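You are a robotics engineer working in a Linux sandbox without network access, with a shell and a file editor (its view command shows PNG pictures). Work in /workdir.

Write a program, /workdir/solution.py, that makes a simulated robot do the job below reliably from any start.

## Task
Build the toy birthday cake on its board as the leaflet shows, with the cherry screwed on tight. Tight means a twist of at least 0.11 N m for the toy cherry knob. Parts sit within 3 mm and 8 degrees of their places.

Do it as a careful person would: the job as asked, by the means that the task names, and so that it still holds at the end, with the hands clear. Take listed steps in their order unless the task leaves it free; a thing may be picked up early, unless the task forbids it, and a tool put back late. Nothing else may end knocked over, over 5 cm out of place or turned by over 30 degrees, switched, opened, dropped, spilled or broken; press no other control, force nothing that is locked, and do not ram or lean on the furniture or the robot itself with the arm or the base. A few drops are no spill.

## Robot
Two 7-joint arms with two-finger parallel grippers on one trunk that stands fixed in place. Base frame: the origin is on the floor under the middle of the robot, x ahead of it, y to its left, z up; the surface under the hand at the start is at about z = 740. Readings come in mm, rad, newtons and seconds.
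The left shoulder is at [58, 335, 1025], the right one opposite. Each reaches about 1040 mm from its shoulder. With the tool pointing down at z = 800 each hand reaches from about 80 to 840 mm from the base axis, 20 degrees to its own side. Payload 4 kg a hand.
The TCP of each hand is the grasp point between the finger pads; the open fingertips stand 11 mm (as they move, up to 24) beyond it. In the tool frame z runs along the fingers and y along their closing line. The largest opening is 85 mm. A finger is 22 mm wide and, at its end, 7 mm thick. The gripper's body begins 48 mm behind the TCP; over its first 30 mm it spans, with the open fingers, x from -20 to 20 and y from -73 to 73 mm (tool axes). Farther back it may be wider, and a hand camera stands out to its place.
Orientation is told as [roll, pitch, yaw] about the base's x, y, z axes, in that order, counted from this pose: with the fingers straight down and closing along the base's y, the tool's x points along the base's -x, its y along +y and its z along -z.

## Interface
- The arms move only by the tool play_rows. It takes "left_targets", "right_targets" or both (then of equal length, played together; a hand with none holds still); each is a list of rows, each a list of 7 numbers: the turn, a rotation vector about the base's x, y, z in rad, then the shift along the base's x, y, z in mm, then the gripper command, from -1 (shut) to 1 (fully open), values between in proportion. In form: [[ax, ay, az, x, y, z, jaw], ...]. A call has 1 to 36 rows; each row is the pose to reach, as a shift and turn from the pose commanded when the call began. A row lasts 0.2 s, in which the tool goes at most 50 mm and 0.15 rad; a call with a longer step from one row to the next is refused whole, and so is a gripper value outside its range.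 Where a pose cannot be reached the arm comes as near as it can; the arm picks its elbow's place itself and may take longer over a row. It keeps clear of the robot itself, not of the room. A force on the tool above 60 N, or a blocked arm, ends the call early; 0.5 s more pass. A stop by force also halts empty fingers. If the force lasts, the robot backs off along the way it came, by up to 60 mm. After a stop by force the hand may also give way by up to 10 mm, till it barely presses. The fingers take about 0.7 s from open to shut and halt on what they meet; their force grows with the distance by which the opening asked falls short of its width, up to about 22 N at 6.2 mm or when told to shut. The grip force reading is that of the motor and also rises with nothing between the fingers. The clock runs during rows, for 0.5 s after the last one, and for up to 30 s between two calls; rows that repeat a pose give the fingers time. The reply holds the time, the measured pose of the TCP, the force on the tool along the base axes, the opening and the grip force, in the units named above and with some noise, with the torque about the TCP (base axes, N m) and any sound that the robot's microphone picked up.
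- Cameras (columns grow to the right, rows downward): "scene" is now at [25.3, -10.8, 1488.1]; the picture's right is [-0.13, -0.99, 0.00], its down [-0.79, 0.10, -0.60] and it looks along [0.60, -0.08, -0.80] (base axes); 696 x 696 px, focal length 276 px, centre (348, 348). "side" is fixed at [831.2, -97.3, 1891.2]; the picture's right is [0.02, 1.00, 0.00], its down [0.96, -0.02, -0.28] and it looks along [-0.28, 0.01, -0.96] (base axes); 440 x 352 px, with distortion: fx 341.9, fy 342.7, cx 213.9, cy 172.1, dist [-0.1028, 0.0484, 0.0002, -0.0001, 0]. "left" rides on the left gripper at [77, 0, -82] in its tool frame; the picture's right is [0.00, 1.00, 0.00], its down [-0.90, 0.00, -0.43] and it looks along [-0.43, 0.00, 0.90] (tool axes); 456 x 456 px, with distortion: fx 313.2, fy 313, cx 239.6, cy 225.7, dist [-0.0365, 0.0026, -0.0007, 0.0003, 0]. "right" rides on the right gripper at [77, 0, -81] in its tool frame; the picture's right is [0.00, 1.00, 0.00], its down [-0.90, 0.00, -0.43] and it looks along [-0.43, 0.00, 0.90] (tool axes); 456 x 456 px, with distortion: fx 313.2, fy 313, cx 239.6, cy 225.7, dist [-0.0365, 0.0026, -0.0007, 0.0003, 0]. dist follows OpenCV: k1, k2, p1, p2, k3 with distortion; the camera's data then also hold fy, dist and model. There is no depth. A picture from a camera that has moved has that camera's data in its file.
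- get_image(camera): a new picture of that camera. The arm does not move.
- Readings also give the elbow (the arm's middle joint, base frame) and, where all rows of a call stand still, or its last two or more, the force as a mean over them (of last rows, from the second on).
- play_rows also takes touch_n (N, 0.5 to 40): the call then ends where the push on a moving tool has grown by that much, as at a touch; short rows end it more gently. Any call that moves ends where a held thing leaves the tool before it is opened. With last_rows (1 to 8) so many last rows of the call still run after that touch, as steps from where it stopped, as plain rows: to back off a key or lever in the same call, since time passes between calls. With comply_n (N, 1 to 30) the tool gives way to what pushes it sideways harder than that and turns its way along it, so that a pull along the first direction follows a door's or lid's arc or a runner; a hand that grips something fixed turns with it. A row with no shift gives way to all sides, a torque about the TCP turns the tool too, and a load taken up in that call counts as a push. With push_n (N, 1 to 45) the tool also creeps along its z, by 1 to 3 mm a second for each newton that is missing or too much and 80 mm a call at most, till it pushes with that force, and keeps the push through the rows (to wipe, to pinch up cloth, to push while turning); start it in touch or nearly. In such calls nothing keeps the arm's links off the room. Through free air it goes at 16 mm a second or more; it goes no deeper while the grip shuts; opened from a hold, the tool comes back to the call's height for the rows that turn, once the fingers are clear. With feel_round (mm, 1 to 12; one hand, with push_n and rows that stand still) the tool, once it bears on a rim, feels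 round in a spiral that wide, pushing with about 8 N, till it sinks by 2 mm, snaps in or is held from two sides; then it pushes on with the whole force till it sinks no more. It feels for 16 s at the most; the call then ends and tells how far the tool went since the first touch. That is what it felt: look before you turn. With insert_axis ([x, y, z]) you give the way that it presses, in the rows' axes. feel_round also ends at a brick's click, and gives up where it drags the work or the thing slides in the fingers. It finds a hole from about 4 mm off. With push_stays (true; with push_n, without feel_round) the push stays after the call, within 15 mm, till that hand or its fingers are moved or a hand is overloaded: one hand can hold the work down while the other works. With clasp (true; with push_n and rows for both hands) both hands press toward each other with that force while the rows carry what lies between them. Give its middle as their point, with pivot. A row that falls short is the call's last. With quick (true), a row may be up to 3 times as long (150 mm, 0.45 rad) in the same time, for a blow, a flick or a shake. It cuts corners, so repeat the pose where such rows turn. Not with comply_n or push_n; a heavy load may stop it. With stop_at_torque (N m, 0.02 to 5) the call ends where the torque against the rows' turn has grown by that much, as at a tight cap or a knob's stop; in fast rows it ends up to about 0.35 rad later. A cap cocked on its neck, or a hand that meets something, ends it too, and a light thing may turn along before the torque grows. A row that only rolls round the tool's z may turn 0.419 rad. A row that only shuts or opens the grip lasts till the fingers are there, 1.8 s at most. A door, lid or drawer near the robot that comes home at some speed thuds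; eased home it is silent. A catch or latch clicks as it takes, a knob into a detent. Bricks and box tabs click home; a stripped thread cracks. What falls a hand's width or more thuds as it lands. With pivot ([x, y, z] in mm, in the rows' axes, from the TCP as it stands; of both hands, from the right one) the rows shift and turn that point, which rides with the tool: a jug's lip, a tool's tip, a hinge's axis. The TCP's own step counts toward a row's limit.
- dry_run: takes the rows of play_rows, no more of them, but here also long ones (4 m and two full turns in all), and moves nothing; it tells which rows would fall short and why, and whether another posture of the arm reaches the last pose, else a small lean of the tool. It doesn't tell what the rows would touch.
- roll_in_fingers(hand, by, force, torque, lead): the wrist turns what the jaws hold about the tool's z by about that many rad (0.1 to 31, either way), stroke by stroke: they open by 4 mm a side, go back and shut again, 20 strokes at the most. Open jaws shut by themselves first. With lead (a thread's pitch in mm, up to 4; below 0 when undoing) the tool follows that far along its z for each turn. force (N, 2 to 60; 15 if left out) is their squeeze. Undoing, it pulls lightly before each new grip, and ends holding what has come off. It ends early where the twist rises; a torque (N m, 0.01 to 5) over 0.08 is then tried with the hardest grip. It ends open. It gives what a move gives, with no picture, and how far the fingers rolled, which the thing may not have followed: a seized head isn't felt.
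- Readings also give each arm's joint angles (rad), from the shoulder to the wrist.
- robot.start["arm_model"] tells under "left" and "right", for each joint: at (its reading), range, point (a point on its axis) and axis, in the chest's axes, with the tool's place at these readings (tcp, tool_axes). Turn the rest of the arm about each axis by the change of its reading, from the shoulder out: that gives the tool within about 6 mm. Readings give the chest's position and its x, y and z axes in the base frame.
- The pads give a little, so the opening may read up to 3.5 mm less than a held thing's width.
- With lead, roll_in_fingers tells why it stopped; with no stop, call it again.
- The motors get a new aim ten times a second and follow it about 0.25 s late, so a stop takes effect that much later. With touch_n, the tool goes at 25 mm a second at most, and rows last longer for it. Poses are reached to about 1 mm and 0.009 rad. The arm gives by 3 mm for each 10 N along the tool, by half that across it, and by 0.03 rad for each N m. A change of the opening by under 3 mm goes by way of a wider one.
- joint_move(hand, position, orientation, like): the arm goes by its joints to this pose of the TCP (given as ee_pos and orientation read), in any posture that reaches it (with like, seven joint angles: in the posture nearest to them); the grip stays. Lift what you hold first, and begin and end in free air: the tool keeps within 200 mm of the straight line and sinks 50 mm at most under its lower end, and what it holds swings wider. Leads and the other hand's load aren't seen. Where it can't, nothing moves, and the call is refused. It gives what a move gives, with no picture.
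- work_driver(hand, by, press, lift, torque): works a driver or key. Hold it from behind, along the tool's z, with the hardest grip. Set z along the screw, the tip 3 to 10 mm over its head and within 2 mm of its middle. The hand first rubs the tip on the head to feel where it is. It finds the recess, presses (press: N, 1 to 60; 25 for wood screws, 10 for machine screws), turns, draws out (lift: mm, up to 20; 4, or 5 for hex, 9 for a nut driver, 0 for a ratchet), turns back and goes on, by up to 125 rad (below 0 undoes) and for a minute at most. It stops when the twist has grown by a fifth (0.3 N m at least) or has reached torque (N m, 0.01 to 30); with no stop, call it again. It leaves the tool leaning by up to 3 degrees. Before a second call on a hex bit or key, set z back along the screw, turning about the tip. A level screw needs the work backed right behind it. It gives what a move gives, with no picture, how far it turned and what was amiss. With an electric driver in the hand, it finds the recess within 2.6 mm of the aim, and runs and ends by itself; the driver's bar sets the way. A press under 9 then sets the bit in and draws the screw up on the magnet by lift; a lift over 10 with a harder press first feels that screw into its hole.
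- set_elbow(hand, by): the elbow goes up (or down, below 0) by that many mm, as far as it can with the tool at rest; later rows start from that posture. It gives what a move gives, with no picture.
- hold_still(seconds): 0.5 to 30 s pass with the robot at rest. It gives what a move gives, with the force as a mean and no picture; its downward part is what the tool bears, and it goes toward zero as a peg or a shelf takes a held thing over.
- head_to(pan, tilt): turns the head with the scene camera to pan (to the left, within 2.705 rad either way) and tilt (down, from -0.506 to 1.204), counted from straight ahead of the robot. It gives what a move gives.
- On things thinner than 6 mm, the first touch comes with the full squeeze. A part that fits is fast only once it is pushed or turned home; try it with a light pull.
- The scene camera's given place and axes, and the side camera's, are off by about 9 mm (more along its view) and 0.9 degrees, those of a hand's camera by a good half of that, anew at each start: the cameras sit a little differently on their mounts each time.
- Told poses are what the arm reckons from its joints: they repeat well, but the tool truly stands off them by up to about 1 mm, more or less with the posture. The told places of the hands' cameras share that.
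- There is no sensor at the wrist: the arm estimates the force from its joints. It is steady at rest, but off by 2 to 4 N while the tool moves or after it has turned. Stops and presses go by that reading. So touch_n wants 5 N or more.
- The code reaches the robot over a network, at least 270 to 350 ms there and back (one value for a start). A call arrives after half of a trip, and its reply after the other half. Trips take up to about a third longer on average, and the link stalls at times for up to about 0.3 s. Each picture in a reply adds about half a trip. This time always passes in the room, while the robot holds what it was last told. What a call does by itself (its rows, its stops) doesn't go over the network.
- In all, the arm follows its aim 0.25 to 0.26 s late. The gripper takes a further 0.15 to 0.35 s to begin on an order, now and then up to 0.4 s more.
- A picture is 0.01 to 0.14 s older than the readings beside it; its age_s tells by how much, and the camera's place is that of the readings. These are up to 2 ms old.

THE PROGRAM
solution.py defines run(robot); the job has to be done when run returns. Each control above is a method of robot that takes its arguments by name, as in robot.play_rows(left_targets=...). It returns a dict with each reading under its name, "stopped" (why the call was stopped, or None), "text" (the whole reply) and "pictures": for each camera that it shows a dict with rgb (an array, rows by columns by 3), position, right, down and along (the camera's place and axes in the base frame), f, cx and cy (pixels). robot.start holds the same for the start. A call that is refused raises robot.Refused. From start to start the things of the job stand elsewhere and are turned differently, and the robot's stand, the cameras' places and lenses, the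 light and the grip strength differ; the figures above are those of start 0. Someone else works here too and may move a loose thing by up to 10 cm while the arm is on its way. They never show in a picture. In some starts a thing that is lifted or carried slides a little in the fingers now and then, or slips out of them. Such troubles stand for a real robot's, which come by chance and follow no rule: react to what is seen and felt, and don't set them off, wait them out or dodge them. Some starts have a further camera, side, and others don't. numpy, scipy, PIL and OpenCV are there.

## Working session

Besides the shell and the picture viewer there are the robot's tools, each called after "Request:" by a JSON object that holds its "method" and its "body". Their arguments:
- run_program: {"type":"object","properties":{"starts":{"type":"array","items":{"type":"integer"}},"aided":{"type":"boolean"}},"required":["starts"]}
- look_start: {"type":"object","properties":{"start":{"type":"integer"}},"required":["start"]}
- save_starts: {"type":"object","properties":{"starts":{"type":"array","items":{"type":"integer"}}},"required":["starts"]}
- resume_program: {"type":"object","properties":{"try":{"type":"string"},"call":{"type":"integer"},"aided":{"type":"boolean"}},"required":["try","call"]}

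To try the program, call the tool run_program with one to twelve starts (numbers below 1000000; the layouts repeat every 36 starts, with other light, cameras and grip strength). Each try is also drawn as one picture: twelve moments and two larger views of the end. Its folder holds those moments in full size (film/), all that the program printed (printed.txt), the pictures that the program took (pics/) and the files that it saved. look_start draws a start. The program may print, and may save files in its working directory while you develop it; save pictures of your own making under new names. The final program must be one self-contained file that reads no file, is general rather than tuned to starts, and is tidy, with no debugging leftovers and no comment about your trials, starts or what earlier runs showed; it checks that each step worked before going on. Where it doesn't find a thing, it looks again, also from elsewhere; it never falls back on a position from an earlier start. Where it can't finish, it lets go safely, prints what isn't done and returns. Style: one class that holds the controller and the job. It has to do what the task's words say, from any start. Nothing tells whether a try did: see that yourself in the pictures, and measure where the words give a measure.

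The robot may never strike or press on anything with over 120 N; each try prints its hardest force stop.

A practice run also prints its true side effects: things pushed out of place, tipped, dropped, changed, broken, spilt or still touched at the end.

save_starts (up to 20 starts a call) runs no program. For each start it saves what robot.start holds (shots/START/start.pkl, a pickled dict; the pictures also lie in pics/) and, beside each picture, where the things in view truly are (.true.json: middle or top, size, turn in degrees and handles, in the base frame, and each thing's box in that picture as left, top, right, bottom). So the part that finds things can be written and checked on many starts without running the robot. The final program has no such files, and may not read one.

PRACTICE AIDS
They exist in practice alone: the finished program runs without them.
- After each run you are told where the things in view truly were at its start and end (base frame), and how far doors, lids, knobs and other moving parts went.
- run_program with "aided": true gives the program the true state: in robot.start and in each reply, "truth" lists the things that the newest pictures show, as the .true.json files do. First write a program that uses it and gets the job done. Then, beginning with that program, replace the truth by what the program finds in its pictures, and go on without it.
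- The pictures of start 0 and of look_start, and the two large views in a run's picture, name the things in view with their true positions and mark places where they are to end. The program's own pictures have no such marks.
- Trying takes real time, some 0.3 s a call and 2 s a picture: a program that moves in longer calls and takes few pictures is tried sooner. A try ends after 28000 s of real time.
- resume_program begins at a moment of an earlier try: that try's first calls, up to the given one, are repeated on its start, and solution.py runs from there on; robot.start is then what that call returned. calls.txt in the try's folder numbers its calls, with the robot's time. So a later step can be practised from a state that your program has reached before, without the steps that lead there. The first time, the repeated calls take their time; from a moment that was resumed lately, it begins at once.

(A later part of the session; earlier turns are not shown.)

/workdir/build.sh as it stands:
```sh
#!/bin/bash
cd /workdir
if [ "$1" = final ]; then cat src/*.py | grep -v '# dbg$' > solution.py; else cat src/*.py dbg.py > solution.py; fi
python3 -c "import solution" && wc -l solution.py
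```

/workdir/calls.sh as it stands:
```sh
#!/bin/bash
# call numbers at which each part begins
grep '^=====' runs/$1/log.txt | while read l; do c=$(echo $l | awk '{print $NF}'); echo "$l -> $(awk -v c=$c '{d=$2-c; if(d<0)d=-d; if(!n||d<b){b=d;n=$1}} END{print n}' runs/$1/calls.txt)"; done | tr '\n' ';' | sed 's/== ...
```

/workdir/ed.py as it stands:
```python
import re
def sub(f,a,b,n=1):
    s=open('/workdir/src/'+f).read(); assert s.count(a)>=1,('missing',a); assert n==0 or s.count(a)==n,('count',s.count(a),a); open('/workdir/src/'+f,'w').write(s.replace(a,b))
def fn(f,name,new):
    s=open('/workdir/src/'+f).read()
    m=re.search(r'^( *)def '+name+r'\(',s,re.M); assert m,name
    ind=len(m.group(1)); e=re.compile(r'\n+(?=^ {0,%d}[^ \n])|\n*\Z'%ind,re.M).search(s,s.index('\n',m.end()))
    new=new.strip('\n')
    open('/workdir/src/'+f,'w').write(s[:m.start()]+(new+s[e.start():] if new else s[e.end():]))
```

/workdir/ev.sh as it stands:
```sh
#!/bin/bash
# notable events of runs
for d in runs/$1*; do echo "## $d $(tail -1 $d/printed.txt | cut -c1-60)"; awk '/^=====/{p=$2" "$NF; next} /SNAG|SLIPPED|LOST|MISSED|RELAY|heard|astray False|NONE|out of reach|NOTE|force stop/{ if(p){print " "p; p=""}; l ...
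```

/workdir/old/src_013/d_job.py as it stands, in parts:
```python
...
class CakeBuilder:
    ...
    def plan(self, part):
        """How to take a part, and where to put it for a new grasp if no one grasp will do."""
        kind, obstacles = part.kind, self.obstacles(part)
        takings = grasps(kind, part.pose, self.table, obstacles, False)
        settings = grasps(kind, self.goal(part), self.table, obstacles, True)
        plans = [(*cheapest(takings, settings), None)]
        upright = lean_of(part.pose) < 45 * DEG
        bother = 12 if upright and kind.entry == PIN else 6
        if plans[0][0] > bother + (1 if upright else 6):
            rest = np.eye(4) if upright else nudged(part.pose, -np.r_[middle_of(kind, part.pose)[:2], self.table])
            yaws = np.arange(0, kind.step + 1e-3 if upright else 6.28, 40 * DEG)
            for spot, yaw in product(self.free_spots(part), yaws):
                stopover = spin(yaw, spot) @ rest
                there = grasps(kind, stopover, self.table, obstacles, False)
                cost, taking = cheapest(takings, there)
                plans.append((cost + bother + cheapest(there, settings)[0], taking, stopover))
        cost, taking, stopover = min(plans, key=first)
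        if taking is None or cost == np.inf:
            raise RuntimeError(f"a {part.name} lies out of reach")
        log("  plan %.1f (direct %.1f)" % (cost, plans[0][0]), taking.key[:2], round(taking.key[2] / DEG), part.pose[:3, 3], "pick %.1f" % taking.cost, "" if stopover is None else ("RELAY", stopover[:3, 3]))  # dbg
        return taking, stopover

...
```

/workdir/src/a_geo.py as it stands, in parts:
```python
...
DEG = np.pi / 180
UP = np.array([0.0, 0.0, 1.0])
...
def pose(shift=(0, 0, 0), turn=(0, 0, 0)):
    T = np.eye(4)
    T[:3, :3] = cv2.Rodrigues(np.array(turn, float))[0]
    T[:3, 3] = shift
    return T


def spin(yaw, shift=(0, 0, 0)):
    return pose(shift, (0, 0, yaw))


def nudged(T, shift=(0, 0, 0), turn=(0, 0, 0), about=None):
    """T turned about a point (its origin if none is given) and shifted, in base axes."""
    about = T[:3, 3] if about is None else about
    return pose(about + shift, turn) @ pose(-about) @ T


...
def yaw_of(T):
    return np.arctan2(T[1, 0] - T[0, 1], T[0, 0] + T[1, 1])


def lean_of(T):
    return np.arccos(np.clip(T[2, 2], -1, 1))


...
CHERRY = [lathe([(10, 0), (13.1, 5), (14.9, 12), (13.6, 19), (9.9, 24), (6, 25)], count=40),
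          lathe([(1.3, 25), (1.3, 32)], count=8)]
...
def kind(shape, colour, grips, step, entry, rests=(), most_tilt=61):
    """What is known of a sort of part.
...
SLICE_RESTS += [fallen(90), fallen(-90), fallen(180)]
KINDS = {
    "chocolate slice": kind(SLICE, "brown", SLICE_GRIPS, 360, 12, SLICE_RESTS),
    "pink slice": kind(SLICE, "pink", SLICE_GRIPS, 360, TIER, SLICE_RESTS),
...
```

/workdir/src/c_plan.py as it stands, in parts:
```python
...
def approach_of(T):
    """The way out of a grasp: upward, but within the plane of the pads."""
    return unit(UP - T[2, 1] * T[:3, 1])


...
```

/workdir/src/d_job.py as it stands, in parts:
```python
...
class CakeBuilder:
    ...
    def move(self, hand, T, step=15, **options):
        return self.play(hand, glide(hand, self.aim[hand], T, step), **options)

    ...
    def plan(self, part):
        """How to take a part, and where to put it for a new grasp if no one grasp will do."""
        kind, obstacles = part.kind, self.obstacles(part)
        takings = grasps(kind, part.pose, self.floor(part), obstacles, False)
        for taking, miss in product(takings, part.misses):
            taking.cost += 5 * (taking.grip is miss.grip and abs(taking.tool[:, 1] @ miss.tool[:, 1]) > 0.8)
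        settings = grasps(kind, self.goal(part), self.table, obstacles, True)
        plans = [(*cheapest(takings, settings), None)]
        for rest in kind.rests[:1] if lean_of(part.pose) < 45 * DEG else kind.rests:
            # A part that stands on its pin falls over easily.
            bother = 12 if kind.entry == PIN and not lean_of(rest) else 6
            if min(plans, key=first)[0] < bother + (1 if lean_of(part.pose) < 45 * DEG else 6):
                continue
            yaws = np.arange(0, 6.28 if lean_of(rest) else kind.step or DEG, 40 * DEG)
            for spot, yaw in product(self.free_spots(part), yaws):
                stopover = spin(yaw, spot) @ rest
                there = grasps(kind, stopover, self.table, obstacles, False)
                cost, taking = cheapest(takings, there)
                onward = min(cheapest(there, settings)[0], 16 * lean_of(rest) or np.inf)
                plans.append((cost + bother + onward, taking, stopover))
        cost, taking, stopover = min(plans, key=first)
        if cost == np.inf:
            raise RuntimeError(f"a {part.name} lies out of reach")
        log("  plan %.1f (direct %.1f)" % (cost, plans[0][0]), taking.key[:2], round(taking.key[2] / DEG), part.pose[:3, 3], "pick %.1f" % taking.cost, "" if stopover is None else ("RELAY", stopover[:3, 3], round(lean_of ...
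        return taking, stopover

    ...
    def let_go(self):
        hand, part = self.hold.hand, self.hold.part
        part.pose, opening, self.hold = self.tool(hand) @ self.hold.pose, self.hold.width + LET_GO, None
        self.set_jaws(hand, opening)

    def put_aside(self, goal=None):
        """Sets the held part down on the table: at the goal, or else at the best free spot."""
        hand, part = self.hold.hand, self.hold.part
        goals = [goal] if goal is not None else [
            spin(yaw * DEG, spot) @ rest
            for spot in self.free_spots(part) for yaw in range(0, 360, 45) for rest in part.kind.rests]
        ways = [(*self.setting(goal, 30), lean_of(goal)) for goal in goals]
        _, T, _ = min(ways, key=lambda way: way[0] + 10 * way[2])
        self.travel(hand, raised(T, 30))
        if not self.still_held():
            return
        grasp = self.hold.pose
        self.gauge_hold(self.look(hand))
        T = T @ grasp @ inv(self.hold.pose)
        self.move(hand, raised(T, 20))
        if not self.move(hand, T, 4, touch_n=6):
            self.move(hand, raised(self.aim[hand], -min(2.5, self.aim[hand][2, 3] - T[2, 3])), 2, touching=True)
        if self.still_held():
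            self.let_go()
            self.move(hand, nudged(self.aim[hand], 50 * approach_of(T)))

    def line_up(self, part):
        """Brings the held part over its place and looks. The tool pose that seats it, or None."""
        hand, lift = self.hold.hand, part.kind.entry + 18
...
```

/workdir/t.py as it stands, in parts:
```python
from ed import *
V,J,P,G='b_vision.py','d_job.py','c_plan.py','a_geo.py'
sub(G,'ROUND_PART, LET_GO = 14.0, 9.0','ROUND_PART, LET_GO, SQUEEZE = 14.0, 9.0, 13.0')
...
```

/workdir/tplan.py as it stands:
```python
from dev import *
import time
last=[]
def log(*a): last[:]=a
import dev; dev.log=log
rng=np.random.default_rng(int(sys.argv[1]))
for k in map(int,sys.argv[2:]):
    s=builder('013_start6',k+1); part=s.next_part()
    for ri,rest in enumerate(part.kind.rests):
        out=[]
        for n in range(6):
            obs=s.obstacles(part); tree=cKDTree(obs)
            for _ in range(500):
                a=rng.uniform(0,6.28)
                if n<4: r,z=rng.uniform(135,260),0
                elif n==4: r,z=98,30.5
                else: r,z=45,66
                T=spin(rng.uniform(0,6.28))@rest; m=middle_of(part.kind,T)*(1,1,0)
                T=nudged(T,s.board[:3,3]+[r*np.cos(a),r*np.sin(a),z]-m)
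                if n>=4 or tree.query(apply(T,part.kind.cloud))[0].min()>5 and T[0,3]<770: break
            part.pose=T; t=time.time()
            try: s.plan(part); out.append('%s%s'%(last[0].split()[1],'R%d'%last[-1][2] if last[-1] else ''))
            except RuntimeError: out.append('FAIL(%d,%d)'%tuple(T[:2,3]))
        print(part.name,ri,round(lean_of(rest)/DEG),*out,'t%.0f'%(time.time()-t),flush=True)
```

```bash
cd /workdir; cat > /tmp/e1.py <<'EOF'
from ed import *
sub('a_geo.py','''KINDS = {
''','''# Let go at this lean, the cherry rocks upright by itself.
TIPPED = pose(3.5 * UP, (0, 20 * DEG, 0))
KINDS = {
''')
sub('d_job.py','''        for rest in kind.rests[:1] if lean_of(part.pose) < 45 * DEG else kind.rests:
''','''        upright = lean_of(part.pose) < 45 * DEG
        for rest in kind.rests[:1] if upright else kind.rests + [TIPPED] * (kind.shape is CHERRY):
''')
sub('d_job.py','''< bother + (1 if lean_of(part.pose) < 45 * DEG else 6):''','''< bother + (1 if upright else 6):''')
sub('d_job.py','''            self.let_go()
            self.move(hand, nudged(self.aim[hand], 50 * approach_of(T)))
''','''            self.let_go()
            if lean_of(part.pose) < 45 * DEG:
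                part.pose = spin(yaw_of(part.pose), (*part.pose[:2, 3], self.table))
            self.move(hand, nudged(self.aim[hand], 50 * approach_of(T)))
''')
EOF
python3 /tmp/e1.py 2>&1 || (cp /tmp/e1.py e1.py; python3 e1.py; rm e1.py); ./build.sh; OMP_NUM_THREADS=1 python3 tplan.py 1 12 13 16; ./calls.sh 013_start6 | head -30
```

```text
1735 solution.py
cherry 0 0 0.0 0.2 0.0 0.0 1.9 2.2 t0
cherry 1 110 9.9R20 36.7R110 10.0R20 36.7R110 54.0R20 60.6R20 t10
berry 0 0 1.8 0.4 0.2 0.7 0.5 4.8 t1
berry 1 100 52.9R100 13.4R100 14.0R100 13.2R100 16.1R100 54.4R100 t4
candle 0 0 0.1 0.1 0.1 0.1 0.2 0.2 t2
candle 1 90 3.8 9.9R90 3.6 4.3 53.3R90 43.1 t8
chocolate slice 127.1 -> 54;chocolate slice 218.6 -> 92;chocolate slice 253.4 -> 109;pink slice 294.7 -> 131;pink slice 327.5 -> 148;pink slice 362.1 -> 165;core 420.4 -> 194;sponge disc 466.4 -> 214;jam disc 513.1 -> 233;cream disc 550.4 -> 250;sponge disc 587.0 -> 267;icing disc 632.6 -> 286;cherry 674.5 -> 305;berry 974.2 -> 346;berry 1017.7 -> 365;berry 1056.4 -> 384;candle 1093.4 -> 401;candle 1130.5 -> 420;candle 1166.9 -> 439;
```

Request:
{"method": "resume_program", "body": {"try": "013_start6", "call": 305}}

```text
start 6: the program ran to its end; ended at 2046 s after 516 calls; force stops 0; side effects: none; picture: runs/020_start6/film.png
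truly, at the start (base frame, mm): chocolate toy slice middle [601.0, 239.0, 758.0], turned 58.0 degrees; pink toy slice middle [393.0, -61.0, 758.0], turned 85.0 degrees; chocolate toy slice middle [543.0, 365.0, 758.0], turned -112.0 degrees; pink toy slice middle [693.0, -415.0, 758.0], turned 103.0 degrees; chocolate toy slice middle [445.0, 83.0, 758.0], turned -113.0 degrees; pink toy slice middle [468.0, 253.0, 758.0], turned -24.0 degrees; six-sided toy cake core middle [340.0, -227.0, 793.0], turned 5.0 degrees; toy sponge disc middle [532.0, -165.0, 747.0], turned -120.0 degrees; toy jam disc middle [695.0, -315.0, 744.0], turned -101.0 degrees; toy cream disc middle [648.0, -215.0, 744.0], turned 153.0 degrees; toy sponge disc middle [834.0, -304.0, 747.0], turned 54.0 degrees; toy icing disc middle [528.0, -309.0, 746.0], turned -42.0 degrees; toy berry middle [631.0, 317.0, 761.0], turned 70.0 degrees; toy candle middle [725.0, 385.0, 783.0], turned -90.0 degrees; toy berry middle [702.0, 546.0, 761.0], turned -159.0 degrees; toy candle middle [725.0, 305.0, 783.0], turned -90.0 degrees
truly, at the end (base frame, mm): chocolate toy slice middle [576.0, 75.0, 788.0], turned 148.0 degrees; pink toy slice middle [620.0, 101.0, 788.0], turned 87.0 degrees; chocolate toy slice middle [620.0, -1.0, 788.0], turned -93.0 degrees; pink toy slice middle [664.0, 25.0, 788.0], turned -33.0 degrees; chocolate toy slice middle [664.0, 75.0, 788.0], turned 27.0 degrees; pink toy slice middle [576.0, 25.0, 788.0], turned -153.0 degrees; six-sided toy cake core middle [620.0, 50.0, 823.0], turned 27.0 degrees; toy sponge disc middle [620.0, 50.0, 845.0], turned -97.0 degrees; toy jam disc middle [620.0, 50.0, 824.0], turned -70.0 degrees; toy cream disc middle [620.0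, 50.0, 833.0], turned 176.0 degrees; toy sponge disc middle [620.0, 50.0, 813.0], turned 85.0 degrees; toy icing disc middle [619.0, 50.0, 858.0], turned -4.0 degrees; toy berry middle [620.0, -3.0, 813.0], turned 86.0 degrees; toy candle middle [666.0, 24.0, 829.0], turned -120.0 degrees; toy berry middle [574.0, 76.0, 813.0], turned 103.0 degrees; toy candle middle [620.0, 103.0, 829.0], turned -173.0 degrees
The cake is built and the cherry is tight.
```

```bash
cd /workdir; ./ev.sh 020; grep -E "rolled|cherry" runs/020_start6/log.txt
```

```text
## runs/020_start6 The cake is built and the cherry is tight.
 cherry 674.5
  696.9 r 2 [590.   -2.7 939.6] >> heard: thud
  NOTE emulated drop at 59 mm [589.9  -2.4 913. ]
  LOST cherry [589.9  -2.4 913. ]
  found cherry NONE
  NOTE review p2 0.20 [620.   48.6 870. ] lean 0 | 0.83 [595.6   5.1 823.9] lean 125 | 125
  plan 41.9 (direct inf) ('left', 0) -142 [595.6   5.1 823.9] pick 4.3 ('RELAY', array([ 530. , -130. ,  758.8]), 110)
  plan 11.1 (direct inf) ('right', 0) -82 [ 529.5 -130.2  758.6] pick 1.3 ('RELAY', array([380. ,  90. , 743.1]), 20)
  hold p8 0.66 [ 0.5 -0.1  0. ] 0.0 0.82 [ 1.1 -0.   0.4] 29.4 SLIPPED
  LOST cherry [380.1  90.2 739.6]
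  NOTE review p10 0.00 [620.4  48.7 863.2] lean 0 | 0.87 [371.5 122.7 758.8] lean 110 | 110
  plan 10.1 (direct inf) ('left', 0) -68 [371.5 122.7 758.8] pick 1.5 ('RELAY', array([ 530. , -130. ,  743.1]), 20)
  hold p14 0.44 [0.3 0.  0. ] 0.0 0.78 [ 0.8 -0.1  3.6] 3.5 SLIPPED
 berry 1187.7
  1215.6 l 2 [695.5 121.3 959.8] >> heard: thud
  NOTE emulated drop at 51 mm [694.4 121.1 918.3]
  LOST berry [694.4 121.1 918.3]
  found berry NONE
  NOTE review p20 0.05 [665.8  76.2 791.2] lean 0 | 0.52 [826.8  29.8 784.6] lean 8 | 8
  found berry NONE
  found berry NONE
  found berry NONE
  NOTE review p33 0.00 [665.9  75.8 791.2] lean 0 | 0.76 [697.2 122.5 771.8] lean 12 | 12
  hold p37 0.44 [ 0.2 -0.   0. ] -0.0 0.75 [ 0.9 -0.1  0.5] -10.5 SLIPPED
 berry 1381.6
  1406.0 l 2 [602.6 187.1 939.4] >> heard: thud
  NOTE emulated drop at 114 mm [603.4 186.8 898.4]
  LOST berry [603.4 186.8 898.4]
  NOTE review p41 0.02 [574.   76.  791.3] lean 0 | 0.80 [ 468.3 -167.   754.4] lean 100 | 100
  hold p45 0.55 [ 0.1 -0.1 -0. ] 0.0 0.77 [-0.1 -0.  -1.4] 6.6 SLIPPED
 berry 1477.7
  1514.6 l 2 [623.8 112.1 979.4] >> heard: thud
  NOTE emulated drop at 116 mm [623.9 112.9 938.6]
  LOST berry [623.9 112.9 938.6]
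  found berry NONE
  NOTE review p49 0.00 [619.8  -3.1 791.2] lean 0 | 0.75 [624.5 113.4 804.4] lean 0 | 0
 candle 1572.8
  NOTE emulated drop at 28 mm [633.4 127.9 896.8]
  LOST candle [633.4 127.9 896.8]
  NOTE review p56 0.00 [620.  101.6 791.3] lean 0 | 0.98 [679.1 204.5 745.8] lean 89 | 89
  plan 14.9 (direct inf) ('left', 1) -90 [679.1 204.5 745.8] pick 4.8 ('RELAY', array([450. , -70. , 746.1]), 90)
  SNAG 5.9
 candle 1707.3
  NOTE emulated drop at 22 mm [569.8  44.9 895.9]
  LOST candle [569.8  44.9 895.9]
  found candle NONE
  NOTE review p65 0.00 [574.8  23.  791.4] lean 0 | 0.75 [570.4  45.5 805.9] lean 0 | 0
  SNAG 11.5
 candle 1801.4
  1827.7 l 2 [669.7  51.6 952.4] >> heard: thud
  NOTE emulated drop at 28 mm [670.2  50.8 895.7]
  LOST candle [670.2  50.8 895.7]
  found candle NONE
  NOTE review p72 0.00 [665.   23.7 791.5] lean 0 | 0.80 [728.3  21.8 776.7] lean 89 | 89
  plan 64.1 (direct 96.2) ('left', 0) -82 [728.3  21.8 776.7] pick 50.8 ('RELAY', array([ 380. , -130. ,  746.1]), 90)
  hold p78 0.50 [ 0.2 -0.1  0. ] -0.1 0.72 [-0.3  0.   5.4] -0.3 SLIPPED
  SNAG 9.5 8.9 8.8 8.8 8.8 8.4 8.2 8.2 8.0 7.9 10.1
  NOTE board 0.67 [620.   50.4 739.4] 29.4 0.68 [620.   50.4 739.3] 29.2
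  hold p81 0.63 [-0.9 -0.1 -0. ] 0.0 0.78 [-0.2  0.1 -2.7] -6.0 SLIPPED
===== cherry 674.5
  LOST cherry [589.9  -2.4 913. ]
  found cherry NONE
  LOST cherry [380.1  90.2 739.6]
  found cherry 0.8 3 [371.5 122.7 758.8] 110
  rolled 987.6 6.283 4 None [-0.7  0.6 -0.9]
  rolled 1012.2 6.283 3 None [-0.4  1.7 -1.1]
  rolled 1042.2 6.283 3 None [-0.4  1.2 -1.6]
  rolled 1071.9 6.283 3 None [-1.4  1.9 -1. ]
  rolled 1101.9 6.283 3 None [-0.7  3.  -0.8]
  rolled 1131.3 6.283 3 None [-0.9  2.2 -0.9]
  rolled 1152.4 0.663 2 the twist at the wrist rose to the torque asked for [-0.1  0.9 -0.2]
  rolled 1166.8 0.209 2 the twist at the wrist rose to the torque asked for [0.  0.5 0.4]
  rolled 1181.5 0.314 2 the twist at the wrist rose to the torque asked for [0.2 0.3 0.3]
  cherry p18 sup 0.91 [-0.1  0.4  1.5]
```

View /workdir/runs/020_start6/film.png

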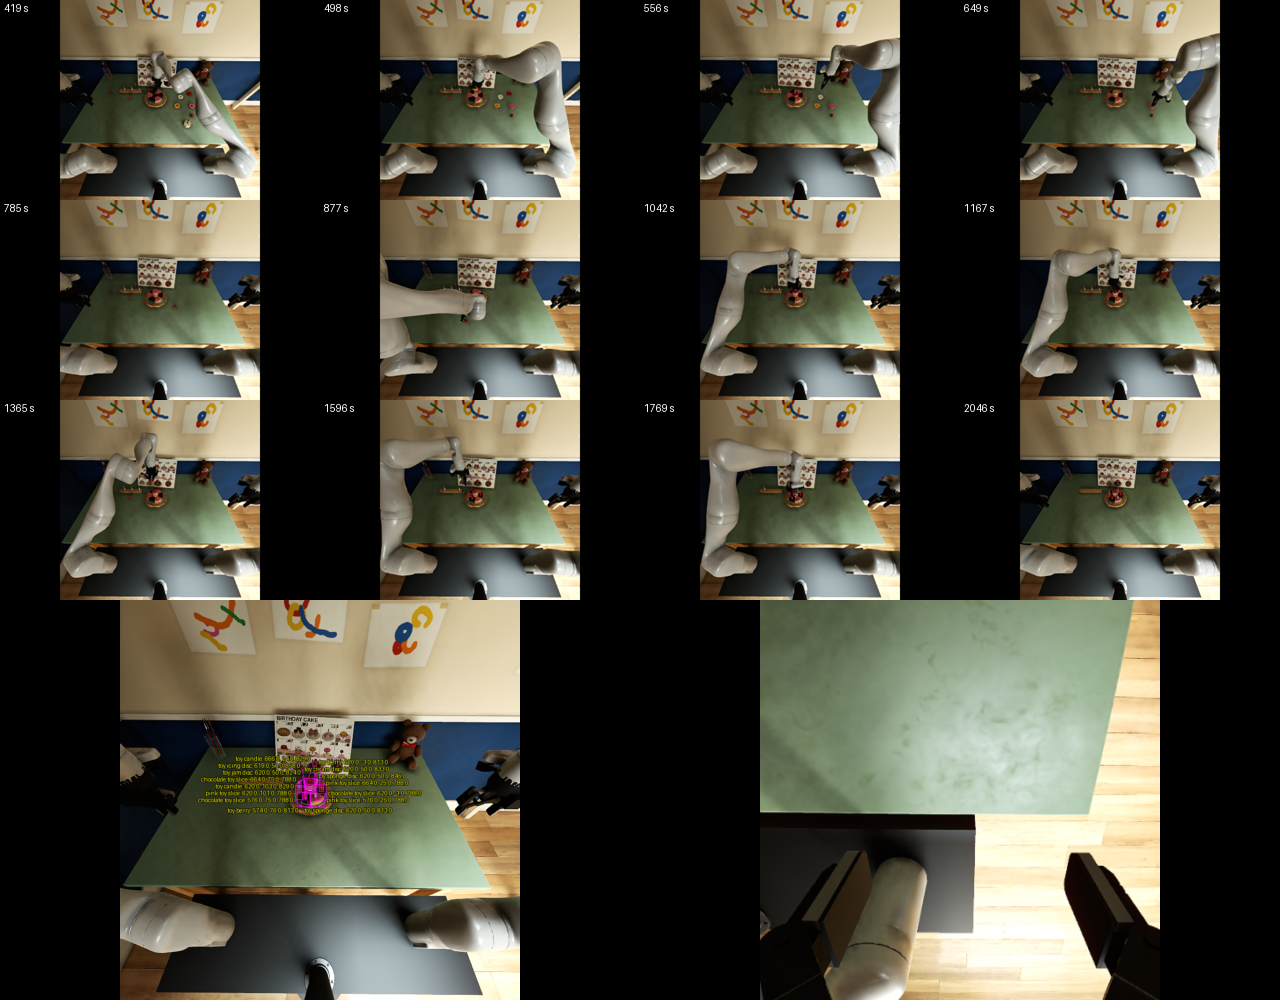

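```bash
cd /workdir; mv drops.json drops.off; ./build.sh
```

```text
1735 solution.py
```

Request:
{"method": "run_program", "body": {"starts": [7,8,9,10,11,12,14,16]}}

```text
start 7: the program ran to its end; ended at 1175 s after 457 calls; force stops 0; side effects: none; picture: runs/021_start7/film.png
truly, at the start (base frame, mm): chocolate toy slice middle [499.0, 143.0, 758.0], turned -47.0 degrees; pink toy slice middle [553.0, -340.0, 758.0], turned -19.0 degrees; chocolate toy slice middle [642.0, 232.0, 758.0], turned -162.0 degrees; pink toy slice middle [322.0, -327.0, 758.0], turned -103.0 degrees; chocolate toy slice middle [630.0, 89.0, 758.0], turned 67.0 degrees; pink toy slice middle [401.0, -79.0, 758.0], turned 3.0 degrees; six-sided toy cake core middle [424.0, -545.0, 793.0], turned -61.0 degrees; toy sponge disc middle [556.0, -485.0, 747.0], turned -99.0 degrees; toy jam disc middle [907.0, -415.0, 744.0], turned -166.0 degrees; toy cream disc middle [455.0, -197.0, 744.0], turned 78.0 degrees; toy sponge disc middle [649.0, -321.0, 747.0], turned 167.0 degrees; toy icing disc middle [691.0, -460.0, 746.0], turned -69.0 degrees; toy berry middle [538.0, 295.0, 761.0], turned -141.0 degrees; toy candle middle [725.0, 235.0, 783.0], turned -90.0 degrees; toy berry middle [786.0, 352.0, 761.0], turned 138.0 degrees; toy candle middle [725.0, 155.0, 783.0], turned -90.0 degrees
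truly, at the end (base frame, mm): chocolate toy slice middle [664.0, -74.0, 788.0], turned 27.0 degrees; pink toy slice middle [664.0, -125.0, 788.0], turned -32.0 degrees; chocolate toy slice middle [620.0, -151.0, 788.0], turned -92.0 degrees; pink toy slice middle [576.0, -125.0, 788.0], turned -153.0 degrees; chocolate toy slice middle [576.0, -74.0, 788.0], turned 147.0 degrees; pink toy slice middle [620.0, -48.0, 788.0], turned 87.0 degrees; six-sided toy cake core middle [620.0, -99.0, 823.0], turned -31.0 degrees; toy sponge disc middle [619.0, -99.0, 813.0], turned -35.0 degrees; toy jam disc middle [619.0, -99.0, 824.0], turned -100.0 degrees; toy cream disc middle [619.0, -99.0, 833.0], turned 91.0 degrees; toy sponge disc middle [619.0, -99.0, 845.0], turned -165.0 degrees; toy icing disc middle [619.0, -99.0, 858.0], turned -33.0 degrees; toy berry middle [574.0, -73.0, 813.0], turned -178.0 degrees; toy candle middle [620.0, -47.0, 829.0], turned -120.0 degrees; toy berry middle [666.0, -73.0, 813.0], turned 136.0 degrees; toy candle middle [574.0, -126.0, 829.0], turned -120.0 degrees
The cake is built and the cherry is tight.

start 8: the program ran to its end; ended at 1229 s after 464 calls; force stops 0; side effects: none; picture: runs/021_start8/film.png
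truly, at the start (base frame, mm): chocolate toy slice middle [505.0, 267.0, 758.0], turned 14.0 degrees; pink toy slice middle [399.0, -47.0, 758.0], turned -131.0 degrees; chocolate toy slice middle [416.0, 130.0, 758.0], turned 164.0 degrees; pink toy slice middle [472.0, -284.0, 758.0], turned 148.0 degrees; chocolate toy slice middle [600.0, 222.0, 758.0], turned 117.0 degrees; pink toy slice middle [625.0, 395.0, 758.0], turned 53.0 degrees; six-sided toy cake core middle [346.0, -334.0, 793.0], turned -80.0 degrees; toy sponge disc middle [595.0, -226.0, 747.0], turned -90.0 degrees; toy jam disc middle [575.0, -351.0, 744.0], turned -109.0 degrees; toy cream disc middle [542.0, -122.0, 744.0], turned 117.0 degrees; toy sponge disc middle [742.0, -132.0, 747.0], turned 165.0 degrees; toy icing disc middle [775.0, -276.0, 746.0], turned 128.0 degrees; toy berry middle [876.0, 301.0, 761.0], turned 2.0 degrees; toy candle middle [737.0, 392.0, 783.0], turned -94.0 degrees; toy berry middle [585.0, 507.0, 761.0], turned 136.0 degrees; toy candle middle [731.0, 313.0, 783.0], turned -94.0 degrees
truly, at the end (base frame, mm): chocolate toy slice middle [620.0, 0.0, 788.0], turned -93.0 degrees; pink toy slice middle [620.0, 102.0, 788.0], turned 86.0 degrees; chocolate toy slice middle [575.0, 76.0, 788.0], turned 147.0 degrees; pink toy slice middle [576.0, 25.0, 788.0], turned -153.0 degrees; chocolate toy slice middle [664.0, 76.0, 788.0], turned 28.0 degrees; pink toy slice middle [664.0, 25.0, 788.0], turned -32.0 degrees; six-sided toy cake core middle [620.0, 50.0, 823.0], turned -31.0 degrees; toy sponge disc middle [621.0, 51.0, 845.0], turned -57.0 degrees; toy jam disc middle [621.0, 51.0, 824.0], turned -90.0 degrees; toy cream disc middle [621.0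, 51.0, 833.0], turned 134.0 degrees; toy sponge disc middle [620.0, 51.0, 813.0], turned -170.0 degrees; toy icing disc middle [620.0, 50.0, 858.0], turned 160.0 degrees; toy berry middle [666.0, 77.0, 813.0], turned -111.0 degrees; toy candle middle [666.0, 24.0, 829.0], turned -125.0 degrees; toy berry middle [574.0, 76.0, 813.0], turned 91.0 degrees; toy candle middle [620.0, 103.0, 829.0], turned -109.0 degrees
The cake is built and the cherry is tight.

start 9: the program ran to its end; ended at 1178 s after 463 calls; force stops 0; side effects: none; picture: runs/021_start9/film.png
truly, at the start (base frame, mm): chocolate toy slice middle [389.0, -131.0, 758.0], turned 31.0 degrees; pink toy slice middle [502.0, -306.0, 758.0], turned 139.0 degrees; chocolate toy slice middle [458.0, 125.0, 758.0], turned -29.0 degrees; pink toy slice middle [718.0, -277.0, 758.0], turned 164.0 degrees; chocolate toy slice middle [388.0, 4.0, 758.0], turned -57.0 degrees; pink toy slice middle [470.0, 244.0, 758.0], turned 76.0 degrees; six-sided toy cake core middle [346.0, -319.0, 793.0], turned -86.0 degrees; toy sponge disc middle [615.0, -288.0, 747.0], turned 103.0 degrees; toy jam disc middle [656.0, -521.0, 744.0], turned 114.0 degrees; toy cream disc middle [683.0, -416.0, 744.0], turned 35.0 degrees; toy sponge disc middle [873.0, -350.0, 747.0], turned 145.0 degrees; toy icing disc middle [325.0, -422.0, 746.0], turned 161.0 degrees; toy berry middle [843.0, 255.0, 761.0], turned 55.0 degrees; toy candle middle [673.0, 236.0, 783.0], turned -96.0 degrees; toy berry middle [549.0, 223.0, 761.0], turned 116.0 degrees; toy candle middle [665.0, 157.0, 783.0], turned -96.0 degrees
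truly, at the end (base frame, mm): chocolate toy slice middle [665.0, -74.0, 788.0], turned 28.0 degrees; pink toy slice middle [576.0, -125.0, 788.0], turned -153.0 degrees; chocolate toy slice middle [620.0, -151.0, 788.0], turned -93.0 degrees; pink toy slice middle [664.0, -125.0, 788.0], turned -31.0 degrees; chocolate toy slice middle [576.0, -74.0, 788.0], turned 147.0 degrees; pink toy slice middle [620.0, -49.0, 788.0], turned 87.0 degrees; six-sided toy cake core middle [620.0, -100.0, 823.0], turned -91.0 degrees; toy sponge disc middle [620.0, -100.0, 813.0], turned 139.0 degrees; toy jam disc middle [620.0, -100.0, 824.0], turned 156.0 degrees; toy cream disc middle [620.0, -100.0, 833.0], turned 70.0 degrees; toy sponge disc middle [620.0, -100.0, 845.0], turned 173.0 degrees; toy icing disc middle [620.0, -100.0, 858.0], turned -148.0 degrees; toy berry middle [620.0, -153.0, 813.0], turned 122.0 degrees; toy berry middle [667.0, -73.0, 813.0], turned -41.0 degrees; toy candle middle [621.0, -48.0, 829.0], turned -111.0 degrees; toy berry middle [574.0, -73.0, 813.0], turned 58.0 degrees
The cake is built and the cherry is tight.

start 10: the program ran to its end; ended at 1246 s after 471 calls; force stops 0; side effects: none; picture: runs/021_start10/film.png
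truly, at the start (base frame, mm): chocolate toy slice middle [901.0, 224.0, 758.0], turned -17.0 degrees; pink toy slice middle [521.0, -326.0, 758.0], turned 48.0 degrees; chocolate toy slice middle [543.0, 179.0, 758.0], turned 110.0 degrees; pink toy slice middle [450.0, -455.0, 758.0], turned -129.0 degrees; chocolate toy slice middle [445.0, 29.0, 758.0], turned -11.0 degrees; pink toy slice middle [550.0, 282.0, 758.0], turned 2.0 degrees; six-sided toy cake core middle [704.0, -541.0, 793.0], turned -47.0 degrees; toy sponge disc middle [596.0, -225.0, 747.0], turned 50.0 degrees; toy jam disc middle [569.0, -434.0, 744.0], turned -100.0 degrees; toy cream disc middle [794.0, -401.0, 744.0], turned 71.0 degrees; toy sponge disc middle [694.0, -399.0, 747.0], turned -90.0 degrees; toy icing disc middle [709.0, -242.0, 746.0], turned -14.0 degrees; toy berry middle [866.0, 373.0, 761.0], turned 103.0 degrees; toy candle middle [725.0, 285.0, 783.0], turned -90.0 degrees; toy berry middle [370.0, 166.0, 761.0], turned -31.0 degrees; toy candle middle [725.0, 205.0, 783.0], turned -90.0 degrees
truly, at the end (base frame, mm): chocolate toy slice middle [664.0, -24.0, 788.0], turned 28.0 degrees; pink toy slice middle [664.0, -76.0, 788.0], turned -33.0 degrees; chocolate toy slice middle [576.0, -24.0, 788.0], turned 147.0 degrees; pink toy slice middle [620.0, 1.0, 788.0], turned 88.0 degrees; chocolate toy slice middle [621.0, -101.0, 788.0], turned -92.0 degrees; pink toy slice middle [576.0, -75.0, 788.0], turned -153.0 degrees; six-sided toy cake core middle [620.0, -49.0, 823.0], turned -32.0 degrees; toy sponge disc middle [620.0, -50.0, 845.0], turned 61.0 degrees; toy jam disc middle [620.0, -50.0, 824.0], turned -61.0 degrees; toy cream disc middle [620.0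, -50.0, 833.0], turned 107.0 degrees; toy sponge disc middle [621.0, -49.0, 813.0], turned -51.0 degrees; toy icing disc middle [620.0, -50.0, 858.0], turned 2.0 degrees; toy berry middle [621.0, -102.0, 813.0], turned 119.0 degrees; toy candle middle [620.0, 2.0, 829.0], turned -120.0 degrees; toy berry middle [575.0, -23.0, 813.0], turned -60.0 degrees; toy candle middle [666.0, -77.0, 829.0], turned -120.0 degrees
The cake is built and the cherry is tight.

start 11: the program ran to its end; ended at 1170 s after 445 calls; force stops 0; side effects: none; picture: runs/021_start11/film.png
truly, at the start (base frame, mm): chocolate toy slice middle [584.0, 124.0, 758.0], turned 68.0 degrees; pink toy slice middle [403.0, -73.0, 758.0], turned -165.0 degrees; chocolate toy slice middle [618.0, 232.0, 758.0], turned 81.0 degrees; pink toy slice middle [608.0, -561.0, 758.0], turned -92.0 degrees; chocolate toy slice middle [611.0, 348.0, 758.0], turned 179.0 degrees; pink toy slice middle [372.0, 229.0, 758.0], turned 136.0 degrees; six-sided toy cake core middle [619.0, -225.0, 793.0], turned -170.0 degrees; toy sponge disc middle [560.0, -368.0, 747.0], turned -82.0 degrees; toy jam disc middle [387.0, -301.0, 744.0], turned 156.0 degrees; toy cream disc middle [370.0, -422.0, 744.0], turned 91.0 degrees; toy sponge disc middle [698.0, -295.0, 747.0], turned -86.0 degrees; toy icing disc middle [698.0, -422.0, 746.0], turned 142.0 degrees; toy berry middle [764.0, 25.0, 761.0], turned -11.0 degrees; toy candle middle [717.0, 271.0, 783.0], turned -87.0 degrees; toy berry middle [479.0, 203.0, 761.0], turned -174.0 degrees; toy candle middle [722.0, 191.0, 783.0], turned -87.0 degrees
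truly, at the end (base frame, mm): chocolate toy slice middle [576.0, -24.0, 788.0], turned 146.0 degrees; pink toy slice middle [620.0, 1.0, 788.0], turned 86.0 degrees; chocolate toy slice middle [620.0, -101.0, 788.0], turned -93.0 degrees; pink toy slice middle [664.0, -75.0, 788.0], turned -32.0 degrees; chocolate toy slice middle [665.0, -24.0, 788.0], turned 27.0 degrees; pink toy slice middle [576.0, -75.0, 788.0], turned -152.0 degrees; six-sided toy cake core middle [620.0, -50.0, 823.0], turned -151.0 degrees; toy sponge disc middle [620.0, -50.0, 813.0], turned -19.0 degrees; toy jam disc middle [620.0, -50.0, 824.0], turned -171.0 degrees; toy cream disc middle [620.0, -50.0, 833.0], turned 139.0 degrees; toy sponge disc middle [620.0, -50.0, 845.0], turned -65.0 degrees; toy icing disc middle [620.0, -50.0, 858.0], turned -176.0 degrees; toy berry middle [574.0, -23.0, 813.0], turned -25.0 degrees; toy candle middle [575.0, -76.0, 829.0], turned -117.0 degrees; toy berry middle [620.0, -103.0, 813.0], turned 179.0 degrees; toy candle middle [621.0, 4.0, 829.0], turned -102.0 degrees
The cake is built and the cherry is tight.

start 12: the program ran to its end; ended at 1341 s after 513 calls; force stops 0; side effects: none; picture: runs/021_start12/film.png
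truly, at the start (base frame, mm): chocolate toy slice middle [653.0, 385.0, 758.0], turned -92.0 degrees; pink toy slice middle [554.0, -237.0, 758.0], turned -59.0 degrees; chocolate toy slice middle [819.0, 409.0, 758.0], turned 102.0 degrees; pink toy slice middle [363.0, -132.0, 758.0], turned -40.0 degrees; chocolate toy slice middle [641.0, 259.0, 758.0], turned 15.0 degrees; pink toy slice middle [429.0, 309.0, 758.0], turned -38.0 degrees; six-sided toy cake core middle [488.0, -375.0, 793.0], turned 35.0 degrees; toy sponge disc middle [891.0, -297.0, 747.0], turned -9.0 degrees; toy jam disc middle [557.0, -468.0, 744.0], turned 100.0 degrees; toy cream disc middle [758.0, -229.0, 744.0], turned -72.0 degrees; toy sponge disc middle [788.0, -371.0, 747.0], turned -133.0 degrees; toy icing disc middle [703.0, -516.0, 746.0], turned -77.0 degrees; toy berry middle [450.0, 149.0, 761.0], turned -177.0 degrees; toy candle middle [775.0, 270.0, 783.0], turned -95.0 degrees; toy berry middle [774.0, 13.0, 761.0], turned 163.0 degrees; toy candle middle [767.0, 190.0, 783.0], turned -95.0 degrees
truly, at the end (base frame, mm): chocolate toy slice middle [576.0, -25.0, 788.0], turned 148.0 degrees; pink toy slice middle [575.0, -75.0, 788.0], turned -153.0 degrees; chocolate toy slice middle [664.0, -24.0, 788.0], turned 28.0 degrees; pink toy slice middle [664.0, -75.0, 788.0], turned -32.0 degrees; chocolate toy slice middle [620.0, -101.0, 788.0], turned -92.0 degrees; pink toy slice middle [620.0, 2.0, 788.0], turned 86.0 degrees; six-sided toy cake core middle [620.0, -50.0, 823.0], turned 90.0 degrees; toy sponge disc middle [620.0, -50.0, 845.0], turned 21.0 degrees; toy jam disc middle [620.0, -50.0, 824.0], turned 146.0 degrees; toy cream disc middle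 [620.0, -50.0, 833.0], turned -58.0 degrees; toy sponge disc middle [620.0, -49.0, 813.0], turned -101.0 degrees; toy icing disc middle [620.0, -49.0, 858.0], turned -32.0 degrees; toy berry middle [574.0, -24.0, 813.0], turned 164.0 degrees; toy candle middle [621.0, 3.0, 829.0], turned -159.0 degrees; toy berry middle [621.0, -103.0, 813.0], turned -167.0 degrees; toy candle middle [574.0, -76.0, 829.0], turned -80.0 degrees
The cake is built and the cherry is tight.

start 14: the program ran to its end; ended at 1292 s after 509 calls; force stops 0; side effects: none; picture: runs/021_start14/film.png
truly, at the start (base frame, mm): chocolate toy slice middle [482.0, 181.0, 758.0], turned -67.0 degrees; pink toy slice middle [383.0, -75.0, 758.0], turned 77.0 degrees; chocolate toy slice middle [646.0, 178.0, 758.0], turned 177.0 degrees; pink toy slice middle [711.0, -257.0, 758.0], turned 12.0 degrees; chocolate toy slice middle [643.0, 347.0, 758.0], turned 82.0 degrees; pink toy slice middle [497.0, 318.0, 758.0], turned -116.0 degrees; six-sided toy cake core middle [451.0, -488.0, 793.0], turned 110.0 degrees; toy sponge disc middle [539.0, -253.0, 747.0], turned 33.0 degrees; toy jam disc middle [434.0, -370.0, 744.0], turned 97.0 degrees; toy cream disc middle [679.0, -356.0, 744.0], turned 121.0 degrees; toy sponge disc middle [541.0, -411.0, 747.0], turned -30.0 degrees; toy icing disc middle [687.0, -494.0, 746.0], turned 152.0 degrees; toy berry middle [773.0, 370.0, 761.0], turned -58.0 degrees; toy candle middle [733.0, 275.0, 783.0], turned -91.0 degrees; toy berry middle [563.0, 164.0, 761.0], turned 89.0 degrees; toy candle middle [731.0, 195.0, 783.0], turned -91.0 degrees
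truly, at the end (base frame, mm): chocolate toy slice middle [576.0, -25.0, 788.0], turned 149.0 degrees; pink toy slice middle [620.0, 2.0, 788.0], turned 88.0 degrees; chocolate toy slice middle [620.0, -101.0, 788.0], turned -93.0 degrees; pink toy slice middle [664.0, -76.0, 788.0], turned -33.0 degrees; chocolate toy slice middle [664.0, -24.0, 788.0], turned 27.0 degrees; pink toy slice middle [576.0, -76.0, 788.0], turned -153.0 degrees; six-sided toy cake core middle [620.0, -50.0, 823.0], turned 150.0 degrees; toy sponge disc middle [621.0, -50.0, 813.0], turned 81.0 degrees; toy jam disc middle [621.0, -49.0, 824.0], turned 131.0 degrees; toy cream disc middle [621.0, -50.0, 833.0], turned 155.0 degrees; toy sponge disc middle [621.0, -49.0, 845.0], turned 12.0 degrees; toy icing disc middle [621.0, -49.0, 858.0], turned -160.0 degrees; toy berry middle [666.0, -24.0, 813.0], turned 144.0 degrees; toy candle middle [620.0, 4.0, 829.0], turned -76.0 degrees; toy berry middle [620.0, -102.0, 813.0], turned 66.0 degrees; toy candle middle [666.0, -77.0, 829.0], turned -106.0 degrees
The cake is built and the cherry is tight.

start 16: the program ran to its end; ended at 1194 s after 476 calls; force stops 0; side effects: none; picture: runs/021_start16/film.png
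truly, at the start (base frame, mm): chocolate toy slice middle [393.0, -4.0, 758.0], turned 12.0 degrees; pink toy slice middle [520.0, -248.0, 758.0], turned 9.0 degrees; chocolate toy slice middle [384.0, 135.0, 758.0], turned 40.0 degrees; pink toy slice middle [626.0, -225.0, 758.0], turned -178.0 degrees; chocolate toy slice middle [637.0, 201.0, 758.0], turned -90.0 degrees; pink toy slice middle [482.0, 218.0, 758.0], turned 15.0 degrees; six-sided toy cake core middle [468.0, -502.0, 793.0], turned 134.0 degrees; toy sponge disc middle [654.0, -369.0, 747.0], turned -114.0 degrees; toy jam disc middle [948.0, -254.0, 744.0], turned 80.0 degrees; toy cream disc middle [552.0, -401.0, 744.0], turned 19.0 degrees; toy sponge disc middle [698.0, -244.0, 747.0], turned 176.0 degrees; toy icing disc middle [590.0, -526.0, 746.0], turned -107.0 degrees; toy berry middle [680.0, 362.0, 761.0], turned 38.0 degrees; toy candle middle [725.0, 285.0, 783.0], turned -90.0 degrees; toy berry middle [554.0, 388.0, 761.0], turned 152.0 degrees; toy candle middle [725.0, 205.0, 783.0], turned -90.0 degrees
truly, at the end (base frame, mm): chocolate toy slice middle [664.0, -25.0, 788.0], turned 28.0 degrees; pink toy slice middle [576.0, -76.0, 788.0], turned -153.0 degrees; chocolate toy slice middle [575.0, -25.0, 788.0], turned 147.0 degrees; pink toy slice middle [664.0, -76.0, 788.0], turned -33.0 degrees; chocolate toy slice middle [620.0, -101.0, 788.0], turned -92.0 degrees; pink toy slice middle [620.0, 0.0, 788.0], turned 87.0 degrees; six-sided toy cake core middle [620.0, -50.0, 823.0], turned -151.0 degrees; toy sponge disc middle [620.0, -50.0, 813.0], turned -65.0 degrees; toy jam disc middle [619.0, -50.0, 824.0], turned 62.0 degrees; toy cream disc middle [620.0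, -50.0, 833.0], turned 62.0 degrees; toy sponge disc middle [619.0, -50.0, 845.0], turned -156.0 degrees; toy icing disc middle [619.0, -50.0, 858.0], turned -56.0 degrees; toy berry middle [620.0, -102.0, 813.0], turned -10.0 degrees; toy candle middle [620.0, 3.0, 829.0], turned -104.0 degrees; toy berry middle [574.0, -24.0, 816.0], turned 75.0 degrees; toy candle middle [575.0, -77.0, 829.0], turned -120.0 degrees
The cake is built and the cherry is tight.
```

```bash
cd /workdir; ./ev.sh 021
```

```text
## runs/021_start10 The cake is built and the cherry is tight.
 chocolate 128.8
  plan 10.9 (direct inf) ('left', 2) -30 [902.2 224.7 740.1] pick 2.3 ('RELAY', array([ 440. , -140. ,  740.2]), 0)
 berry 1040.6
  LOST berry [ 621.5 -102.1  791.8]
  NOTE review p68 0.88 [ 621.2 -102.1  791.8] lean 0 | 0
## runs/021_start11 The cake is built and the cherry is tight.
 chocolate 213.1
  hold p24 0.62 [-0.2 -0.1 -0.2] -0.2 0.78 [-0.1 -0.1 -1.5] -4.0 SLIPPED
 sponge 535.2
  hold p48 0.28 [0.3 0.  0. ] -0.0 0.87 [-0.4 -0.1  4.9] 0.5 SLIPPED
 berry 924.6
  SNAG 12.2
  LOST berry [574.5 -24.2 791.6]
  found berry NONE
  NOTE review p63 0.69 [574.2 -24.1 791.7] lean 0 | 0.81 [573.2 -25.1 793.8] lean 3 | 3
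## runs/021_start12 The cake is built and the cherry is tight.
 chocolate 127.7
  plan 10.3 (direct 43.4) ('left', 2) -22 [819.9 411.1 739.9] pick 2.3 ('RELAY', array([ 440. , -220. ,  739.9]), 0)
  hold p18 0.77 [ 0.3 -0.1 -0.4] 0.2 0.84 [ 0.6 -0.2 -1. ] 0.1 SLIPPED
 pink 300.2
  hold p29 0.81 [-0.4 -0.1 -0.4] 0.1 0.87 [-0.1 -0.2 -1. ] 0.5 SLIPPED
 berry 982.8
  LOST berry [449.7 149.3 904.5]
  NOTE review p63 0.06 [575.5 -23.5 791.4] lean 0 | 0.74 [452.4 151.1 739.9] lean 0 | 0.73 [451.5 151.7 739.1] lean 2 | 0
  SNAG 11.0
  LOST berry [575.4 -24.  791.4]
  found berry NONE
  NOTE review p69 0.67 [575.  -23.4 791.4] lean 0 | 0.72 [571.4 -23.7 793. ] lean 3 | 3
  hold p73 0.58 [-0.7  0.1 -0.1] -0.0 0.76 [ 0.   0.2 -1.1] -4.7 SLIPPED
  SNAG 12.0
  LOST berry [575.  -23.8 791.4]
  found berry NONE
  NOTE review p75 0.69 [574.9 -23.7 791.4] lean 0 | 0.76 [575.4 -24.5 790.7] lean 5 | 5
## runs/021_start14 The cake is built and the cherry is tight.
  found berry NONE
 chocolate 184.8
  hold p21 0.41 [-0.2  0.3  0. ] 0.1 0.84 [-4.2  0.1 -1.5] 0.2 SLIPPED
 core 376.6
  hold p36 0.63 [-0.7  0.1  0. ] 0.6 0.82 [ 0.6 -0.1 -4.3] 1.0 SLIPPED
 berry 878.1
  found berry NONE
  NOTE review p67 0.00 [666.  -23.9 791.7] lean 0 | 0.84 [772.7 370.2 739.9] lean 0 | 0
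 berry 1009.7
  SNAG 13.1
  LOST berry [575.5 -24.3 791.7]
  found berry NONE
  NOTE review p76 0.69 [574.4 -23.5 791.7] lean 0 | 0.73 [573.4 -26.3 791.7] lean 7 | 7
  SNAG 12.6
 candle 1160.5
  SNAG 11.8
## runs/021_start16 The cake is built and the cherry is tight.
 chocolate 215.4
  SNAG 9.8
 pink 257.4
  SNAG 9.4
 cherry 593.4
  hold p54 0.36 [ 0.  -0.2 -0. ] 0.0 0.85 [-0.4 -0.   9.6] -2.0 SLIPPED
 berry 958.8
  SNAG 11.2 10.4 9.6 8.2 6.5
 berry 1025.5
  SNAG 11.4
## runs/021_start7 The cake is built and the cherry is tight.
 berry 943.7
  plan 13.0 (direct 38.4) ('left', 0) -15 [848.1 264.  739.8] pick 0.6 ('RELAY', array([550. ,  90. , 739.8]), 0)
  SNAG 12.7
  LOST berry [ 620.5 -151.5  791.1]
  NOTE review p68 0.83 [ 620.3 -152.   791.1] lean 0 | 0
## runs/021_start8 The cake is built and the cherry is tight.
 chocolate 129.7
  hold p18 0.50 [0.2 0.2 0.2] -0.5 0.77 [ 4.9 -0.1 -2.1] 1.3 SLIPPED
  SNAG 8.8 8.5 9.9
 pink 291.5
  SNAG 9.6 10.5
 pink 348.6
  hold p30 0.47 [-0.6 -0.2 -0. ] 0.2 0.89 [ 0.2 -0.1 -3. ] -0.5 SLIPPED
 pink 390.4
  SNAG 9.5 10.1
## runs/021_start9 The cake is built and the cherry is tight.
 chocolate 125.8
  hold p18 0.73 [ 0.2  0.  -0.6] -0.3 0.82 [ 1.  -0.  -1.7] -0.7 SLIPPED
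 cherry 594.0
  plan 6.1 (direct inf) ('right', 0) -7 [ 763.7 -506.   740.1] pick 0.1 ('RELAY', array([380. ,  70. , 740.1]), 0)
 berry 937.1
  SNAG 12.2
 berry 987.0
  hold p66 0.61 [-0.   0.2  0. ] -0.1 0.81 [0.1 0.  0.6] 5.4 SLIPPED
 candle 1081.5
  SNAG 12.5
```

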